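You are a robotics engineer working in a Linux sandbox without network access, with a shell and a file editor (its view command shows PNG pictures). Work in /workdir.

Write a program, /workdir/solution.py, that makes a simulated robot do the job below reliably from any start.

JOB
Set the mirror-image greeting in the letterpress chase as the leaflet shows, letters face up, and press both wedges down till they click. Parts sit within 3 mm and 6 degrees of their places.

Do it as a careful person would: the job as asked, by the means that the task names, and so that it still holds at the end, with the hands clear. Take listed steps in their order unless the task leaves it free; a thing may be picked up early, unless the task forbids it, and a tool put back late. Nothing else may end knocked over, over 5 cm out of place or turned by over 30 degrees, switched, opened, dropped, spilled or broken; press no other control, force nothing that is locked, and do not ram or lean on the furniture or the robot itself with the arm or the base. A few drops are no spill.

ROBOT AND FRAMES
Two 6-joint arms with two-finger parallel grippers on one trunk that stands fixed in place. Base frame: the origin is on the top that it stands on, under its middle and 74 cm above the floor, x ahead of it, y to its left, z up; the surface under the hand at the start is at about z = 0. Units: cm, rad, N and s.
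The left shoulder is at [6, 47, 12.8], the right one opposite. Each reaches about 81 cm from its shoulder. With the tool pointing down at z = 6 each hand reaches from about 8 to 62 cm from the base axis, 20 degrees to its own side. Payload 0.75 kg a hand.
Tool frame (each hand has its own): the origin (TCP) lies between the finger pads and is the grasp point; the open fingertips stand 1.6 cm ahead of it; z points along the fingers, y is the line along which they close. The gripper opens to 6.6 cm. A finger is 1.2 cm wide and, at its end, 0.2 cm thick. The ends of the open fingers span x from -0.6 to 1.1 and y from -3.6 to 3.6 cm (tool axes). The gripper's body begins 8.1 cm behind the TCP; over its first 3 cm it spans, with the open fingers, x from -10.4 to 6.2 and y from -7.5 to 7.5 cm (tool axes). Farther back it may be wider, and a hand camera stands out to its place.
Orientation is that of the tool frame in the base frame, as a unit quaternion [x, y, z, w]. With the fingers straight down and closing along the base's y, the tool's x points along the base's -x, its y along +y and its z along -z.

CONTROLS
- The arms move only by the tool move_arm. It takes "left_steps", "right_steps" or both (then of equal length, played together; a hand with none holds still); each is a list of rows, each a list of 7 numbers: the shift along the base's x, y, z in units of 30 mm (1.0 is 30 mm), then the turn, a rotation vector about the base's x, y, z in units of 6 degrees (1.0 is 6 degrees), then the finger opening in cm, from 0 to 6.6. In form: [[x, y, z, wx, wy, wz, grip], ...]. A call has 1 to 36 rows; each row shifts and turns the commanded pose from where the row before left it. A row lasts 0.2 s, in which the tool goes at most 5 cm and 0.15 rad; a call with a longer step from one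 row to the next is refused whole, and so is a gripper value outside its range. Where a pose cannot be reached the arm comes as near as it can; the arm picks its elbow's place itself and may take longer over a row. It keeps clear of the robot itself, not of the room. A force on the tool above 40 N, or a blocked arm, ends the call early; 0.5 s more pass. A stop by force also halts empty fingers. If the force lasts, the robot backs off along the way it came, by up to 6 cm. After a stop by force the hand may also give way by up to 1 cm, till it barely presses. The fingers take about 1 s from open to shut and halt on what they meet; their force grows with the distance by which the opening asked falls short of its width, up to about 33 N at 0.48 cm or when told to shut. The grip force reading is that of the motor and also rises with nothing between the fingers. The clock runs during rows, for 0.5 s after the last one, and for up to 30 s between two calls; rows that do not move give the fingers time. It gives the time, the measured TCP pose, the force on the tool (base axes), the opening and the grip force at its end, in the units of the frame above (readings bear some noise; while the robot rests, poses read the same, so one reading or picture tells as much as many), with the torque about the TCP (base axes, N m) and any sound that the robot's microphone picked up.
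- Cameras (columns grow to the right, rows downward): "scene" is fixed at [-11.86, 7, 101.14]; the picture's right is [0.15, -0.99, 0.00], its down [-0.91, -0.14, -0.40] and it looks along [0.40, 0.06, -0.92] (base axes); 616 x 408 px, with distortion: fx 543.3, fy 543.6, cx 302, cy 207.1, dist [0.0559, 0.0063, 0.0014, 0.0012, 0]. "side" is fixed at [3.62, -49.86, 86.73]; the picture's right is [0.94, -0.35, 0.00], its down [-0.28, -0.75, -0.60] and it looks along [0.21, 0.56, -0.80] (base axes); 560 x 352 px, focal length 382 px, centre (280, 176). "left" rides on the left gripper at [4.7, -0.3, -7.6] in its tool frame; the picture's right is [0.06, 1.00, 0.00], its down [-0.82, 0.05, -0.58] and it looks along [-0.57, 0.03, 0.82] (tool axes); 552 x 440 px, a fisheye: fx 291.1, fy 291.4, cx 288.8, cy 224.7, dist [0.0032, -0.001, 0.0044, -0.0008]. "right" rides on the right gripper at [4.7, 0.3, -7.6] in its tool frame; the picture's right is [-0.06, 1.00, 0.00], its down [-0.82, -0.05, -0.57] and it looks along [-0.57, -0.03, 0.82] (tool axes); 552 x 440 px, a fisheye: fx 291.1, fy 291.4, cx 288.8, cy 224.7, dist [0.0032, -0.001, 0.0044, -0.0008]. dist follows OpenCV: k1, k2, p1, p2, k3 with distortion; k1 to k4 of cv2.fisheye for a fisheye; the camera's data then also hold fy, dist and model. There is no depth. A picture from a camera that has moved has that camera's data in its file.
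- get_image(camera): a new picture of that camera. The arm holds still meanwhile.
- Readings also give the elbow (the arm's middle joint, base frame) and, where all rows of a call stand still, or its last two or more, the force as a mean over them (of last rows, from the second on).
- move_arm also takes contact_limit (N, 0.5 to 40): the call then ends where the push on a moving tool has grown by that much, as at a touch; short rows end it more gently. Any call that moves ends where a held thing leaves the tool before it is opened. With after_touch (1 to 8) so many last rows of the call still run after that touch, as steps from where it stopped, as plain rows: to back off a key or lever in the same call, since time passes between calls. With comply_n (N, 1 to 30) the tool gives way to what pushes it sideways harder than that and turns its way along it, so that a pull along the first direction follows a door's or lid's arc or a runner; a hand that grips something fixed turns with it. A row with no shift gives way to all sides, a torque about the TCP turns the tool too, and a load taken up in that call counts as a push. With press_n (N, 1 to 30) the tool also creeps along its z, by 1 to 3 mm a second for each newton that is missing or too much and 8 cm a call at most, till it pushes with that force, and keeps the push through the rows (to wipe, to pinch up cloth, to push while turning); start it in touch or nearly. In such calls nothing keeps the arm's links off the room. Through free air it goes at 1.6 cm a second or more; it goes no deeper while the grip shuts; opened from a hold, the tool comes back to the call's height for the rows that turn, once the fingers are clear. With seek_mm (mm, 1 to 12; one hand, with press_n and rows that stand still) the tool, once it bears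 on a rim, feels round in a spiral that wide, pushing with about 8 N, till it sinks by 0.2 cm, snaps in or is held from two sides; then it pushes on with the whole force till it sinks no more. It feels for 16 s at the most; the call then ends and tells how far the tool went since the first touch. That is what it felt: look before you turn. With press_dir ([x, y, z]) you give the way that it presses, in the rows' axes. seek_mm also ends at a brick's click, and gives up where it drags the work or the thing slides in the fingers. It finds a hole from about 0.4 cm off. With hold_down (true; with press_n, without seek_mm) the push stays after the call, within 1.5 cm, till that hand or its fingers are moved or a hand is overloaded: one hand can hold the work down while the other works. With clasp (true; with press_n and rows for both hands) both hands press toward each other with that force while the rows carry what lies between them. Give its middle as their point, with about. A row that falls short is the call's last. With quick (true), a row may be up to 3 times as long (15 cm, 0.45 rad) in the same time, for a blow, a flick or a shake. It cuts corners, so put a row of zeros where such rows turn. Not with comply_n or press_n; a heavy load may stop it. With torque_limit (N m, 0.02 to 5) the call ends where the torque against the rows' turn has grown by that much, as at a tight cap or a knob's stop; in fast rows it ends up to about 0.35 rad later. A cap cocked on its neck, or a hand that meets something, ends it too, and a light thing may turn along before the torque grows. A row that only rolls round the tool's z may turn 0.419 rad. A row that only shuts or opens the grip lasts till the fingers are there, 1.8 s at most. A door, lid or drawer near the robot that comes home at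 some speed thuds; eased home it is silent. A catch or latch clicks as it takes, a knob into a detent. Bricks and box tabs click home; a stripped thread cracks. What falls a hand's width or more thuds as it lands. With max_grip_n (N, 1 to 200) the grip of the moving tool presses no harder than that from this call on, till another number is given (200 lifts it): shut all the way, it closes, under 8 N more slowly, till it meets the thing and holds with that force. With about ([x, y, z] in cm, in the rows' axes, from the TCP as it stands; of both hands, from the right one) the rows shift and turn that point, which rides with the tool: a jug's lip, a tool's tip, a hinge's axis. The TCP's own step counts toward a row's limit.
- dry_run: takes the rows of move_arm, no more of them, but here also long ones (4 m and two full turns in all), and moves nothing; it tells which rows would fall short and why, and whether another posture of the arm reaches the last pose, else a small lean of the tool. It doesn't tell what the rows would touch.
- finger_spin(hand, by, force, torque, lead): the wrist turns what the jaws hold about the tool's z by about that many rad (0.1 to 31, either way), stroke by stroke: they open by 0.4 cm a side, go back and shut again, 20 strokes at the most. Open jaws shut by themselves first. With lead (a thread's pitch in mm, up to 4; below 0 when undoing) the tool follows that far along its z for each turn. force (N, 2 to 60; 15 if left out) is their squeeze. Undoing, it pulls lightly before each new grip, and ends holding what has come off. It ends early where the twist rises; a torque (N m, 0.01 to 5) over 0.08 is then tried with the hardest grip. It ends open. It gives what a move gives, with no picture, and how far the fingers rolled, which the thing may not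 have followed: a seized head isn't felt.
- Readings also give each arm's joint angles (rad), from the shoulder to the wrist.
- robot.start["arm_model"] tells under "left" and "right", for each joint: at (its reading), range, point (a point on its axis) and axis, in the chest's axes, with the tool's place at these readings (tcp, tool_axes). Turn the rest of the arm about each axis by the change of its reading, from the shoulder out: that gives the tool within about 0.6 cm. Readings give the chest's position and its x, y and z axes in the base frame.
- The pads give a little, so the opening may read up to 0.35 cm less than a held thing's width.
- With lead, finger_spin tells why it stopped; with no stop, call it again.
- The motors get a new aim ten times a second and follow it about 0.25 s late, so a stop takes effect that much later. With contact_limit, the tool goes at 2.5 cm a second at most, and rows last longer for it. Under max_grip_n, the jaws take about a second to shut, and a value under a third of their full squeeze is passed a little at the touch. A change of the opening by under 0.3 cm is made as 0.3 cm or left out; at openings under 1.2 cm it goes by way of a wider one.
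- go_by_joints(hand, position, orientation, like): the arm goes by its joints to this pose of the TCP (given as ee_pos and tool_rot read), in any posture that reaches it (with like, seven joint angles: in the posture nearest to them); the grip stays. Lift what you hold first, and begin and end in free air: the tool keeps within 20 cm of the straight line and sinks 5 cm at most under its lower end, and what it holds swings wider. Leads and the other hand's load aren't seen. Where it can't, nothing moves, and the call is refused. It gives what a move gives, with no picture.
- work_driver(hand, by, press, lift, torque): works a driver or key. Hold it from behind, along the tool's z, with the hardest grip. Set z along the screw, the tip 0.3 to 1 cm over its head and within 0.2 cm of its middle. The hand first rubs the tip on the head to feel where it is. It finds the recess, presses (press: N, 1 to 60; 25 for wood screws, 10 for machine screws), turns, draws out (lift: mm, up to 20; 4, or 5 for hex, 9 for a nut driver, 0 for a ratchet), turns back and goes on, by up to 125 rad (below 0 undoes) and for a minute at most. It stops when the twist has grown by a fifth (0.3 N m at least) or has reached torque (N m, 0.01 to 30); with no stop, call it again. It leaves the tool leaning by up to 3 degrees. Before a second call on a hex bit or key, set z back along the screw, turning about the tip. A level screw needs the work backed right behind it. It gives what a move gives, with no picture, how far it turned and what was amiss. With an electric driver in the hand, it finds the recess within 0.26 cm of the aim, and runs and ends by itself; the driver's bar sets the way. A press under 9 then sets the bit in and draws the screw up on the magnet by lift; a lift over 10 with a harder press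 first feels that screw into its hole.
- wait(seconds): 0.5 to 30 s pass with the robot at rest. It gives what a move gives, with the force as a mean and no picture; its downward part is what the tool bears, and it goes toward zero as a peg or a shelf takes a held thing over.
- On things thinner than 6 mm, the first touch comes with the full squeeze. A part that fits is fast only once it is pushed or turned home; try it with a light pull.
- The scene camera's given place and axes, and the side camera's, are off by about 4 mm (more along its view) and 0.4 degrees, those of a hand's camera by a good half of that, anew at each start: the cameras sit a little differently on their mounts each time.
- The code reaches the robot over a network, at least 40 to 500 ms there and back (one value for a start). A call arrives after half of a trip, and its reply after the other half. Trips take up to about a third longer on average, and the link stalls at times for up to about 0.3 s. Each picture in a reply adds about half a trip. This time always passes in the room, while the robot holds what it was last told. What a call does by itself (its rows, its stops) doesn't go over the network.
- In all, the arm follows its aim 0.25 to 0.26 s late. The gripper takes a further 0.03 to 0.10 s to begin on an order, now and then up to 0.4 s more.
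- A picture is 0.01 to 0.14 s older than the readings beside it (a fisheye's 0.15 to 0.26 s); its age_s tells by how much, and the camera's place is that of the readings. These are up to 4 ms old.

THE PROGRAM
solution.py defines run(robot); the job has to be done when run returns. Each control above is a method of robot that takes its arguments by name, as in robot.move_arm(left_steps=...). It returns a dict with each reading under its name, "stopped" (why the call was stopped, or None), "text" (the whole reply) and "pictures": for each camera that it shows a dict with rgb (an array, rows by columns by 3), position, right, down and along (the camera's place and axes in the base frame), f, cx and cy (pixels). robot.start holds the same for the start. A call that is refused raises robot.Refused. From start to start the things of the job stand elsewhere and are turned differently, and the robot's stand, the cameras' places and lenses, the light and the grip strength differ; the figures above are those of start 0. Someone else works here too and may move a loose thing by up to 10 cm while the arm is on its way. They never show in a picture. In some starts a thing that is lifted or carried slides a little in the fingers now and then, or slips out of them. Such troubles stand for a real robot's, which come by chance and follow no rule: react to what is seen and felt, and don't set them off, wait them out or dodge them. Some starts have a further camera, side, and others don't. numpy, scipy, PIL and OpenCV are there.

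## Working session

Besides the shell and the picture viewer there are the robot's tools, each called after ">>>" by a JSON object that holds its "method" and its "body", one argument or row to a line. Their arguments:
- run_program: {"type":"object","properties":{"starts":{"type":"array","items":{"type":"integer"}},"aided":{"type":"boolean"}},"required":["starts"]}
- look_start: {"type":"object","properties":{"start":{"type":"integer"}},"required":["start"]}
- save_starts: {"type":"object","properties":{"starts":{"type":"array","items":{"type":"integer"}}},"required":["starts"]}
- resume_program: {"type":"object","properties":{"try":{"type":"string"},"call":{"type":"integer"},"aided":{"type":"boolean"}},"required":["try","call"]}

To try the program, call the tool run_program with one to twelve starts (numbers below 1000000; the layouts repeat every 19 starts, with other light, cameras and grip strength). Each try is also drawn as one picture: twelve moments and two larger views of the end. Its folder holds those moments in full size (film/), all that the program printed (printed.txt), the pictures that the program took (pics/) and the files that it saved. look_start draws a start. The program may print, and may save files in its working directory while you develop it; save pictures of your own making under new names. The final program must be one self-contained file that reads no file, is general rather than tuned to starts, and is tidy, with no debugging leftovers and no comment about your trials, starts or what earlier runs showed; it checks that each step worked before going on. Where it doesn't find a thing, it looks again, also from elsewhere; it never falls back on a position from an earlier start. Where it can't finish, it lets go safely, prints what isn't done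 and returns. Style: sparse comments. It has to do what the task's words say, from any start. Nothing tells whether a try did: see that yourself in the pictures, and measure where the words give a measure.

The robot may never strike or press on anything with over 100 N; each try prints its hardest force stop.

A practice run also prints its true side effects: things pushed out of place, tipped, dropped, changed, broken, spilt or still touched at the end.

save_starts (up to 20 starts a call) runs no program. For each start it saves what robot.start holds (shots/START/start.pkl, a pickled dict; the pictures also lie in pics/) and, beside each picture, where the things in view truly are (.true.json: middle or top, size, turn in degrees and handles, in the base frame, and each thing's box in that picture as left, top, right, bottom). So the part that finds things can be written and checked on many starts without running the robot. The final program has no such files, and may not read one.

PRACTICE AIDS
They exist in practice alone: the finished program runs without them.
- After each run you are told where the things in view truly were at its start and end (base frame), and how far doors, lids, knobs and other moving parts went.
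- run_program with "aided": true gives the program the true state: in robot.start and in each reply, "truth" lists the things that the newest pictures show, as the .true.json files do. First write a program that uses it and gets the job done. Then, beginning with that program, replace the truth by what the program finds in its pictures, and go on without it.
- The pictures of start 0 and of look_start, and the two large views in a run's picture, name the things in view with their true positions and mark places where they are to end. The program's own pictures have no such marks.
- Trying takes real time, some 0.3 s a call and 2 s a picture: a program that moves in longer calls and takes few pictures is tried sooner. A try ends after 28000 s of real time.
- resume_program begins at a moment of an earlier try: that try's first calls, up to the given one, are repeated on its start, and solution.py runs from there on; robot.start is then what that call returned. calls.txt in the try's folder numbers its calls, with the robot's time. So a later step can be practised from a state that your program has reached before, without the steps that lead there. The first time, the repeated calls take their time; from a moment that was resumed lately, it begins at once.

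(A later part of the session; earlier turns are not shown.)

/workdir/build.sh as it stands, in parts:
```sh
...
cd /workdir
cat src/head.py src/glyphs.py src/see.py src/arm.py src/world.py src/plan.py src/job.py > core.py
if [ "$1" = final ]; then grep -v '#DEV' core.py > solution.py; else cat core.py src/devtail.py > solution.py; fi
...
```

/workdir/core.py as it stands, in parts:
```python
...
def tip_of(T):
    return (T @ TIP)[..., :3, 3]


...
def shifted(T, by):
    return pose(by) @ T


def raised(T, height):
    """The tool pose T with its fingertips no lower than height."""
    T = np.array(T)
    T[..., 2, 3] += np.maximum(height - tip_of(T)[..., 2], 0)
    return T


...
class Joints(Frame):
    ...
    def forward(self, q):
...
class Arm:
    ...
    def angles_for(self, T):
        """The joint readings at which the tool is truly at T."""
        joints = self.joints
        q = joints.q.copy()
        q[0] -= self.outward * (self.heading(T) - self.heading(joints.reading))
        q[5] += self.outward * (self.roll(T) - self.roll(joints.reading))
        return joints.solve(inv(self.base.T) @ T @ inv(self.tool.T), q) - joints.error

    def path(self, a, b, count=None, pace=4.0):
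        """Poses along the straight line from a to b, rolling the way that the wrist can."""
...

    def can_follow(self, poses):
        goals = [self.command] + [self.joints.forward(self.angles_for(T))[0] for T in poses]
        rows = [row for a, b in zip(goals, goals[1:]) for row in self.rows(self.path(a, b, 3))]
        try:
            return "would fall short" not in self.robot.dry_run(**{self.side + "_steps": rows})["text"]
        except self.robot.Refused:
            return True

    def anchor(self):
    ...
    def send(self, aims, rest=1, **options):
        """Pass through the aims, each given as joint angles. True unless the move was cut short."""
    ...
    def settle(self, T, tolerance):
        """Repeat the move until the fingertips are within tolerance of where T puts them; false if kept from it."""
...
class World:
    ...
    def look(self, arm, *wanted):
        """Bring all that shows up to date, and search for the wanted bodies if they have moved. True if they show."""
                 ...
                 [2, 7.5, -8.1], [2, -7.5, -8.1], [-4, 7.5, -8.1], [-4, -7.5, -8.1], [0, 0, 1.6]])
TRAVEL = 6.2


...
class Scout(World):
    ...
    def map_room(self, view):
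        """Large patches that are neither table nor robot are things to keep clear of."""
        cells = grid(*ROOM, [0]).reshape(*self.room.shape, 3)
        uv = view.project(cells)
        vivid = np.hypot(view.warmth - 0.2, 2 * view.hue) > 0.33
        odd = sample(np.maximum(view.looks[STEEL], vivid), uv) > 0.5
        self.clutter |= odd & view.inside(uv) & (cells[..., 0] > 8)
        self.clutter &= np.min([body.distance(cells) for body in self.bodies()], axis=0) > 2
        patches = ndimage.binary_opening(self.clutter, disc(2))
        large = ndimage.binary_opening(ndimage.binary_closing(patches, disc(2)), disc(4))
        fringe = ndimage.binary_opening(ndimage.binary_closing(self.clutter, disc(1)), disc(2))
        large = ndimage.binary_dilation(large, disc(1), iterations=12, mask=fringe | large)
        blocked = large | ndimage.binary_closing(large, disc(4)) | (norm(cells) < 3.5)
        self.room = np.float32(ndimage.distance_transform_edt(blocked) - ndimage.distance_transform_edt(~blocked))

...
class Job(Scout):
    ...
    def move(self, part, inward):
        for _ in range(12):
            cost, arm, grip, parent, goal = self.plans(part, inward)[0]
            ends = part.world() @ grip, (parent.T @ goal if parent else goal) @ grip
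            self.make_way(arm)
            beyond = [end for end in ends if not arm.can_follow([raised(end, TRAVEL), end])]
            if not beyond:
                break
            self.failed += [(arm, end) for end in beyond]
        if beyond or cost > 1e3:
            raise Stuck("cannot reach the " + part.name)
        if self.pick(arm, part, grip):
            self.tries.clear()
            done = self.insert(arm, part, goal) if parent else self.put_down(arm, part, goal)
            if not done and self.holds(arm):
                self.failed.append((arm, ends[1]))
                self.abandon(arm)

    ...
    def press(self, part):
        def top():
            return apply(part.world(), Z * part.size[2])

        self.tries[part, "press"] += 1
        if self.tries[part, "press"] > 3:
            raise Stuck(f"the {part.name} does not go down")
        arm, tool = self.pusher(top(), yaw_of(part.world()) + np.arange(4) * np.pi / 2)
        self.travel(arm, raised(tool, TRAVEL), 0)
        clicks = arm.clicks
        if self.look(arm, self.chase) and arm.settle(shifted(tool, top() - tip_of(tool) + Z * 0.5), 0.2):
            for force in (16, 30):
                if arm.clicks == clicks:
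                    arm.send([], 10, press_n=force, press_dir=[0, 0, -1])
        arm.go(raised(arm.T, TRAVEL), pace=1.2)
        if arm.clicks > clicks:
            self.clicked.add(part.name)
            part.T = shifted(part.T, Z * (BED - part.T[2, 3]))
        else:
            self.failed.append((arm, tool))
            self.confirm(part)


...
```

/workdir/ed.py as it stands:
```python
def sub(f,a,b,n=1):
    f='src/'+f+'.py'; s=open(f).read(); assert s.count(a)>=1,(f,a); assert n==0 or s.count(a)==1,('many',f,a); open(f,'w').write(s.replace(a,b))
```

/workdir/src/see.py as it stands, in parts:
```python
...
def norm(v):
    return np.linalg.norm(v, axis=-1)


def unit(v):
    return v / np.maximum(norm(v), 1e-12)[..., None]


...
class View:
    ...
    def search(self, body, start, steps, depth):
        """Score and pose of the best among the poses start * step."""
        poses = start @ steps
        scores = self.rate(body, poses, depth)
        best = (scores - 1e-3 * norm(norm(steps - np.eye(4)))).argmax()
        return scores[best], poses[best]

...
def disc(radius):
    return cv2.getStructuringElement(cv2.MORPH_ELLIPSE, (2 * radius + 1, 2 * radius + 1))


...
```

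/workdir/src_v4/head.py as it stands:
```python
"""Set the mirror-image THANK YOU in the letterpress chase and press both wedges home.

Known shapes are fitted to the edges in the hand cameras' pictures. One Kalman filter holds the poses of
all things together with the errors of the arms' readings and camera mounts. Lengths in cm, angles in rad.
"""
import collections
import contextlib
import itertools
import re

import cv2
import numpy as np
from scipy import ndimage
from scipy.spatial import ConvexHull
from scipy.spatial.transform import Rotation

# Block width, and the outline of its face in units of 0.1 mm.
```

```bash
cd /workdir && cp -r src src_v5 && python - <<'E'
from ed import sub
sub('plan', '''        blocked = large | ndimage.binary_closing(large, disc(4)) | (norm(cells) < 3.5)
''', '''        bases = np.min([norm((cells - arm.shoulder)[..., :2]) for arm in self.arms], axis=0) < BASE_RADIUS
        blocked = large | ndimage.binary_closing(large, disc(4)) | bases | (norm(cells) < POST_RADIUS)
''')
sub('plan', '''TRAVEL = 6.2
''', '''BASE_RADIUS, POST_RADIUS = 9.5, 4.0
TRAVEL = 6.2
''')
sub('arm', '''    def can_follow(self, poses):
        goals = [self.command] + [self.joints.forward(self.angles_for(T))[0] for T in poses]
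        rows = [row for a, b in zip(goals, goals[1:]) for row in self.rows(self.path(a, b, 3))]
        try:
            return "would fall short" not in self.robot.dry_run(**{self.side + "_steps": rows})["text"]
        except self.robot.Refused:
            return True
''', '''    def can_reach(self, T):
        """Ask whether the tool could come down to T from over the middle of the table."""
        middle = shifted(T, np.array([30, 15 * self.outward, 12]) - tip_of(T))
        poses = raised(self.T, 12), middle, raised(T, 7), shifted(T, -0.3 * Z)
        goals = [self.command] + [self.joints.forward(self.angles_for(T))[0] for T in poses]
        rows = [row for a, b in zip(goals, goals[1:]) for row in self.rows(self.path(a, b, 3))]
        try:
            answer = self.robot.dry_run(**{self.side + "_steps": rows})["text"]
        except self.robot.Refused:
            return True
        return not re.search(rf"fall short: row [\\d, ]*\\b{len(rows)}\\b", answer)
''')
sub('job', '''        for _ in range(12):
            cost, arm''', '''        for _ in range(25):
            cost, arm''')
sub('job', "if not arm.can_follow([raised(end, TRAVEL), end])]", "if not arm.can_reach(end)]")
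sub('job', '''        if self.tries[part, "press"] > 3:''', '''        if self.tries[part, "press"] > 4:''')
sub('job', '''        if self.look(arm, self.chase) and arm.settle(shifted(tool, top() - tip_of(tool) + Z * 0.5), 0.2):
            for force in (16, 30):
                if arm.clicks == clicks:
                    arm.send([], 10, press_n=force, press_dir=[0, 0, -1])
''', '''        # The soft arm bears straight down when it is aimed a little towards its shoulder.
        down = unit(0.35 * unit((arm.shoulder - top()) * [1, 1, 0]) - Z)
        if self.look(arm, self.chase) and arm.settle(shifted(tool, top() - tip_of(tool) - down * 0.6), 0.2):
            for force, rows in ((16, 14), (30, 24)):
                if arm.clicks == clicks:
                    arm.send([], rows, press_n=force, press_dir=down.tolist())
''')
s=open('src/head.py').read()
print(repr(s[-200:])); print(open('src/glyphs.py').read()[:600])
E
./build.sh; sed -n 330,609p src/see.py
```

```text
'port cv2\nimport numpy as np\nfrom scipy import ndimage\nfrom scipy.spatial import ConvexHull\nfrom scipy.spatial.transform import Rotation\n\n# Block width, and the outline of its face in units of 0.1 mm.\n'
GLYPHS = {
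    "K": (2.71,
          "-99,135 -107,123 -104,107 -68,83 -33,45 -27,30 -33,7 -101,-93 -122,-108 -123,-127 -112,-133 -56,-134 "
          "12,-38 26,-29 34,-39 33,-80 13,-108 10,-127 23,-136 94,-137 118,-133 124,-124 124,-110 120,-103 "
          "100,-93 98,-83 98,51 101,82 125,110 124,128 113,134 24,134 13,118 13,109 19,95 35,78 33,53 26,45 "
          "-25,95 -26,120 -31,133"),
    "N": (2.48,
          "108,130 45,131 32,125 -33,25 -53,4 -60,13 -61,94 -36,113 -36,124 -41,130 -101,128 -110,122 -110,111 "
          "-89,89 -89,-117 -82,-127 -67,-127 -57,-120 5,-20 42,31 51,18 52
            r = np.hypot(v[..., 0], v[..., 1]) + 1e-9
            a = np.arctan2(r, v[..., 2])
            s = a * a
            return v[..., :2] * (a * (1 + s * (k[0] + s * (k[1] + s * (k[2] + s * k[3])))) / r)[..., None]
        x, y = (v[..., i] / np.maximum(v[..., 2], 1e-3) for i in (0, 1))
        s = np.minimum(x * x + y * y, 2.0)
        gain = 1 + s * (k[0] + s * (k[1] + s * k[4]))
        return np.stack([x * gain + 2 * k[2] * x * y + k[3] * (s + 2 * x * x),
                         y * gain + 2 * k[3] * x * y + k[2] * (s + 2 * y * y)], -1)

    def project(self, points):
        return self.lens((points - self.eye) @ self.T[:3, :3]) * self.focal + self.centre

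    def motion(self, points):
        """How the points' pixels move with a twist of the world."""
        D = np.stack([(self.project(points + 1e-3 * d) - self.project(points)) * 1e3 for d in (X, Y, Z)], -1)
        return np.concatenate([D, np.cross(points[:, None], D)], -1)

    def rays(self, uv):
        want = (uv - self.centre) / self.focal
        m = want
        for _ in range(3):
            a = norm(m)[..., None] + 1e-9
            v = np.concatenate([m / a * np.sin(a), np.cos(a)] if self.fisheye else [m, np.ones_like(a)], -1)
            m = m + want - self.lens(v)
        return unit(v) @ self.T[:3, :3].T

    def inside(self, uv, margin=4):
        ok = (uv > margin).all(-1) & (uv < [self.width - 1 - margin, self.height - 1 - margin]).all(-1)
        return ok & (norm(uv - self.centre) < self.focal[0] - margin) if self.fisheye else ok

    def ground(self, uv, z):
        d = self.rays(uv)
        return self.eye + d * ((z - self.eye[2]) / np.minimum(d[..., 2], -0.05))[..., None]

    def cast(self, bodies, rays):
        """Distance, face number and material of the first thing that each ray meets."""
        depth = np.where(rays[:, 2] < -0.02, -self.eye[2] / np.minimum(rays[:, 2], -0.02), 1e3)
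        face, material = np.zeros((2, len(rays)), int)
        count = 0
        for body in bodies:
            T = body.world()
            eye = (self.eye - T[:3, 3]) @ T[:3, :3]
            for planes, stuff, middle, radius in body.solids:
                count += 1
                to = T[:3, :3] @ (middle - eye)
                clear = to @ to - radius ** 2
                i = np.flatnonzero(rays @ to > np.sqrt(clear)) if clear > 0 else np.arange(len(rays))
                slope = rays[i] @ (T[:3, :3] @ planes[:, :3].T) + 1e-12
                t = -(planes[:, :3] @ eye + planes[:, 3]) / slope
                entry = np.where(slope < 0, t, -1e9)
                near = entry.max(1)
                hit = (near > 0) & (near < np.where(slope > 0, t, 1e9).min(1)) & (near < depth[i])
                depth[i[hit]], material[i[hit]] = near[hit], stuff
                face[i[hit]] = count * 32 + entry.argmax(1)[hit]
        return depth, face, material

    def render(self, bodies):
        uv = grid(np.arange(0, self.height, 2), np.arange(0, self.width, 2))[:, ::-1] + 0.5
        depth, _, material = self.cast(bodies, self.rays(uv))
        depth[~self.inside(uv)], material[~self.inside(uv)] = 0, FINGER
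        shape = ((self.height + 1) // 2, (self.width + 1) // 2)
        return [cv2.resize(m.reshape(shape).astype(np.float32), (self.width, self.height),
                           interpolation=cv2.INTER_NEAREST) for m in (depth, material)]

    def edges(self, bodies):
        """The points of the bodies' edges that should show, and the materials on their two sides."""
        owner = np.concatenate([np.full(len(b.points), i) for i, b in enumerate(bodies)])
        relief = np.concatenate([b.relief for b in bodies])
        local = np.concatenate([b.points for b in bodies])
        poses = np.array([b.world() for b in bodies])[owner]
        tangent = np.einsum("nij,nj->ni", poses[:, :3, :3], np.concatenate([b.tangents for b in bodies]))
        outward = np.cross(tangent, poses[:, :3, 2])
        facing = (outward * (self.eye - poses[:, :3, 3])).sum(1) > 0
        local[relief & facing, 2] = BLOCK_BODY
        world = np.einsum("nij,nj->ni", poses[:, :3, :3], local) + poses[:, :3, 3]
        uv, distance = self.project(world), norm(world - self.eye)
        step = self.project(world + 0.01 * tangent) - uv
        normal = unit(step[:, ::-1] * [-1, 1])
        normal[relief & (((self.project(world + 0.01 * outward) - uv) * normal).sum(1) < 0)] *= -1
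        steep = (unit(self.eye - world) * poses[:, :3, 2]).sum(1)
        ok = self.inside(uv) & (norm(step) > 0.055) & (~relief | (distance < 27) & (steep > 0.67))
        ok[ok] = self.cast(bodies, unit(world[ok] - self.eye))[0] > distance[ok] - 0.08
        e = {k: v[ok] for k, v in dict(owner=owner, local=local, uv=uv, normal=normal, relief=relief).items()}
        probes = e["uv"][:, None] + np.array([-4, -2.5, -0.4, 0.4, 2.5, 4])[:, None] * e["normal"][:, None]
        _, face, stuff = (a.reshape(-1, 6) for a in self.cast(bodies, self.rays(probes.reshape(-1, 2))))
        e["a"], e["b"] = np.where(e["relief"], INK, stuff[:, 2]), np.where(e["relief"], WOOD, stuff[:, 3])
        e["clean"] = (face[:, 1] == face[:, 2]) & (face[:, 3] == face[:, 4]) | e["relief"]
        plain = (face[:, 2] != face[:, 3]) & (stuff[:, 1] == stuff[:, 2]) & (stuff[:, 3] == stuff[:, 4])
        finger = np.array([isinstance(b, Fingers) for b in bodies])[e["owner"]]
        ok = np.where(e["relief"], (stuff[:, 2:4] == WOOD).all(1), plain) & (finger | (stuff != FINGER).all(1))
        ok &= ~finger | (np.minimum(e["a"], e["b"]) < IRON)
        e["bold"] = (e["a"] != e["b"]) & ~e["relief"]
        return {k: v[ok] for k, v in e.items()}

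    def match(self, e, reach):
        """For each edge point, the best fitting edge within reach pixels and how good it is."""
        s = span(reach + 3, 0.5)
        uv = e["uv"][:, None] + s[:, None] * e["normal"][:, None]
        side = (e["normal"][:, ::-1] * [-1, 1])[:, None]
        colour = sum(sample(self.image, uv + k * side) for k in range(-2, 3)) / 5
        colour = ndimage.gaussian_filter1d(colour, 1.2, axis=1, mode="nearest")
        change = colour[:, 6:-4] - colour[:, 4:-6]
        slope = np.hypot(norm(change), 1.7 * (change[..., 0] - change[..., 2]))
        light, warmth, red = tones(colour)
        low, high = np.minimum(e["a"], e["b"])[:, None], np.maximum(e["a"], e["b"])[:, None]
        rising = (e["a"] < e["b"])[:, None]

        def sides(tone):
            before, after = tone[:, 2:-10], tone[:, 10:-2]
            return np.where(rising, before, after), np.where(rising, after, before)

        warmer, lighter, redder, woodier = (np.subtract(*sides(t)[::-1]) for t in
                                            (warmth, np.log(light + 0.04), red - 0.47 * warmth, woodiness(colour)))
        # The bed mirrors what stands on it, so close by it need not look grey.
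        mirrored = (high >= WOOD) * (reach <= 3) * np.select([low == STEEL, high == ORANGE], [2, 0.35])
        fit = 1.0
        for stuff, tone in zip((low, high), sides(warmth)):
            fit = fit * soft(np.where(stuff >= WOOD, tone - WARM + 0.14, WARM + 0.08 + mirrored - tone) / 0.04)
        rules = ((low == high, 9), ((low == WOOD) & (high == BROWN), redder / 0.04),
                 (mirrored > 1, np.maximum(warmer / 0.1, lighter / 0.3)), (high >= WOOD, warmer / 0.1),
                 (high == FINGER, -lighter / 0.45), (low + high == TABLE + IRON, warmer / 0.05))
        contrast = np.select(*zip(*rules), 0.375 - lighter / 0.24)
        fit = np.where(e["relief"][:, None], soft((-woodier - 0.04) / 0.015), fit * soft(4 * (contrast - 1)))
        peak = (slope[:, 1:-1] >= slope[:, :-2]) & (slope[:, 1:-1] > slope[:, 2:])
        good = peak * fit * np.minimum(slope[:, 1:-1] / (0.04 + 0.06 * light[:, 6:-6]), 1)
        j = (good * np.sqrt(slope[:, 1:-1]) * np.exp(-(s[6:-6] / reach) ** 2)).argmax(1)
        i = np.arange(len(j))
        lo, mid, hi = slope[i, j], slope[i, j + 1], slope[i, j + 2]
        offset = s[6:-6][j] + peak[i, j] * 0.25 * (lo - hi) / np.minimum(lo - 2 * mid + hi, -1e-6)
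        return offset, good[i, j]

    def rate(self, body, poses, depth):
        """How well the body's colours or letter match at each pose, leaving out what is hidden."""
        scores = []
        for chunk in np.array_split(poses, 1 + len(poses) * len(body.skin) // 300000):
            points = (body.skin @ chunk[:, :3, :3].transpose(0, 2, 1) + chunk[:, None, :3, 3]).astype(np.float32)
            uv = self.project(points)
            seen = self.inside(uv) & (sample(depth, uv) > norm(points - self.eye) - 0.5)
            count = np.maximum(seen.sum(1), 1)
            if body.name in GLYPHS:
                a, b = ((m - (m * seen).sum(1, keepdims=True) / count[:, None]) * seen
                        for m in (sample(self.wood, uv), body.wood[None]))
                warm = (sample(self.looks[INK], uv) * seen) @ body.wood / np.maximum(seen @ body.wood, 1)
                score = (a * b).sum(1) / (norm(a) * norm(b) + 1e-6) + np.minimum(warm - 0.85, 0)
            else:
                score = sum((sample(self.looks[m], uv[:, body.coat == m]) * seen[:, body.coat == m]).sum(1)
                            for m in set(body.coat)) / count
            scores.append(score * np.minimum(seen.mean(1) / 0.6, 1) ** 0.5)
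        return np.concatenate(scores)

    def search(self, body, start, steps, depth):
        """Score and pose of the best among the poses start * step."""
        poses = start @ steps
        scores = self.rate(body, poses, depth)
        best = (scores - 1e-3 * norm(norm(steps - np.eye(4)))).argmax()
        return scores[best], poses[best]

    def blobs(self, material):
        """Outlines of the warm patches that lie clear on the table or the chase and that nothing explains."""
        warm = cv2.morphologyEx(np.uint8(self.looks[INK] > 0.5), cv2.MORPH_CLOSE, disc(2))
        taken = cv2.dilate(np.uint8(material >= FINGER), disc(2))
        plain = (self.looks[TABLE] > 0.3) | (material > TABLE)
        for outline in cv2.findContours(warm, cv2.RETR_EXTERNAL, cv2.CHAIN_APPROX_NONE)[0]:
            if cv2.contourArea(outline) < 0.0004 * self.focal[0] ** 2:
                continue
            mask = cv2.fillConvexPoly(np.zeros_like(warm), cv2.convexHull(outline), 1)
            ring = cv2.dilate(mask, disc(8)) > cv2.dilate(mask, disc(4))
            if plain[ring].mean() > 0.55 and taken[mask > 0].mean() < 0.5:
                yield outline[:, 0].astype(float), mask > 0, not taken[outline[:, 0, 1], outline[:, 0, 0]].any()

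    def overlay(self, part, outline, z, tilt=np.eye(4)):
        """The pose, lying at height z, at which the part's silhouette best covers an outline; and how well."""
        def shadow(T):
            corners = apply(T, part.corners)
            return hull(self.eye + (corners - self.eye) * (self.eye[2] / (self.eye[2] - corners[:, 2:])))

        patch = hull(self.ground(outline, 0))
        middle = centroid(patch)
        best = 0, None
        for turns in (span(90, 10) * DEG, span(6, 2) * DEG):
            start = best[1] if best[0] else pose((*middle, z)) @ tilt
            for turn in turns:
                T = pose(w=Z * turn) @ start
                T[:3, 3] = start[:3, 3]
                for _ in range(2):
                    T[:2, 3] += (middle - centroid(shadow(T))) * (1 - (z + 1) / self.eye[2])
                both = cv2.intersectConvexConvex(shadow(T), patch)[0]
                share = both / (cv2.contourArea(shadow(T)) + cv2.contourArea(patch) - both)
                best = max(best, (share, T), key=first)
        return best


def first(pair):
    return pair[0]


def disc(radius):
    return cv2.getStructuringElement(cv2.MORPH_ELLIPSE, (2 * radius + 1, 2 * radius + 1))


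def hull(points):
    return cv2.convexHull(points[:, :2].astype(np.float32))[:, 0]


def centroid(polygon):
    m = cv2.moments(polygon)
    return np.array([m["m10"], m["m01"]]) / m["m00"] if m["m00"] else polygon.mean(0)


def poses_of(steps):
    """Poses from rows of a shift and a rotation vector."""
    poses = np.tile(np.eye(4), (len(steps), 1, 1))
    poses[:, :3, :3], poses[:, :3, 3] = Rotation.from_rotvec(steps[:, 3:]).as_matrix(), steps[:, :3]
    return poses


def flat_steps(half, step, turns):
    return poses_of(grid(span(half, step), span(half, step), [0], [0], [0], turns))


def align(view, camera, bodies):
    """The step of the filter's state that best lays the bodies on their colours, if it is a long one."""
    P = camera.filter.P
    free = (view.render([b for b in bodies if isinstance(b, Fingers)])[1] != FINGER).astype(np.float32)
    points = [apply(b.world(), b.probes[0]) for b in bodies]
    J = np.concatenate([view.motion(p) @ (b.twist() - camera.twist()) for b, p in zip(bodies, points)])
    uv, coat = view.project(np.concatenate(points)), np.concatenate([b.probes[1] for b in bodies])
    ok = view.inside(uv, -20) & (norm(np.concatenate(points) - view.eye) < 45)
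    if ok.sum() < 4:
        return []
    J, uv, coat = J[ok].reshape(-1, len(P)), uv[ok], coat[ok]
    power, modes = (a[..., -3:] for a in np.linalg.eigh(J @ P @ J.T))
    steps = P @ J.T @ modes / np.sqrt(power + 1e-9)
    amounts = grid(*(span(3, max(0.2, 3.5 / np.sqrt(p / len(uv) + 1e-9))) for p in power))
    moved = uv + (amounts @ (J @ steps).T).reshape(len(amounts), -1, 2).astype(np.float32)
    score = sum(sample(cv2.GaussianBlur((view.looks[m] - 0.5) * free, (0, 0), 2.5), moved[:, coat == m]).sum(1)
                for m in set(coat))
    best = (score - 0.3 * (amounts ** 2).sum(1)).argmax()
    return [steps @ amounts[best]] if norm(moved[best] - uv).mean() > 4 else []


def fit(view, camera, bodies, guess, muted=(), reaches=(8, 5, 3, 2)):
    """Iterated Kalman update. Gives the new covariance and each body's points expected and share found."""
    flt = camera.filter
    total = np.zeros(len(flt.P)) + guess
    flt.nudge(total)
    keep = np.array([b not in muted for b in bodies])
    for reach in reaches:
        view.T = camera.world()
        e = view.edges(bodies)
        offset, good = view.match(e, reach)
        target = e["uv"] + offset[:, None] * e["normal"]
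        usable = e["bold"] if reach > 3 else e["clean"]
        use = keep[e["owner"]] & (good > 0.3) & (usable | e["relief"] & (reach < 6))
        for _ in range(3):
            view.T = camera.world()
            poses = np.array([b.world() for b in bodies])[e["owner"]]
            points = np.einsum("nij,nj->ni", poses[:, :3, :3], e["local"]) + poses[:, :3, 3]
            miss = ((view.project(points) - target) * e["normal"]).sum(1)
            rows = np.einsum("ni,nij->nj", e["normal"], view.motion(points))
            weight = use * good / (1 + (miss / max(0.8, reach / 2.5)) ** 2) ** 2 / max(1.5, reach / 2) ** 2
            H, g, own = np.zeros_like(flt.P), np.zeros(len(flt.P)), camera.twist()
            for i in np.unique(e["owner"][use]):
                m, M = e["owner"] == i, bodies[i].twist() - own
                H += M.T @ (rows[m].T * weight[m] @ rows[m]) @ M
                g += M.T @ (rows[m].T @ (weight * miss)[m])
            P = np.linalg.solve(np.eye(len(g)) + flt.P @ H, flt.P)
            step = P @ (H @ total - g) - total
            flt.nudge(step)
            total += step
    view.T = camera.world()
    telling = e["bold"] | e["relief"]
    found = (good > 0.3) & (np.abs(miss) < 1.3)
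    report = {}
    for body in bodies:
        m = telling & np.array([body in (b, b.parent) for b in bodies])[e["owner"]]
        report[body] = (m.sum(), found[m].mean() if m.any() else 0.0)
    view.e, view.miss, view.good = e, miss, good  #DEV
    return (P + P.T) / 2, report
```

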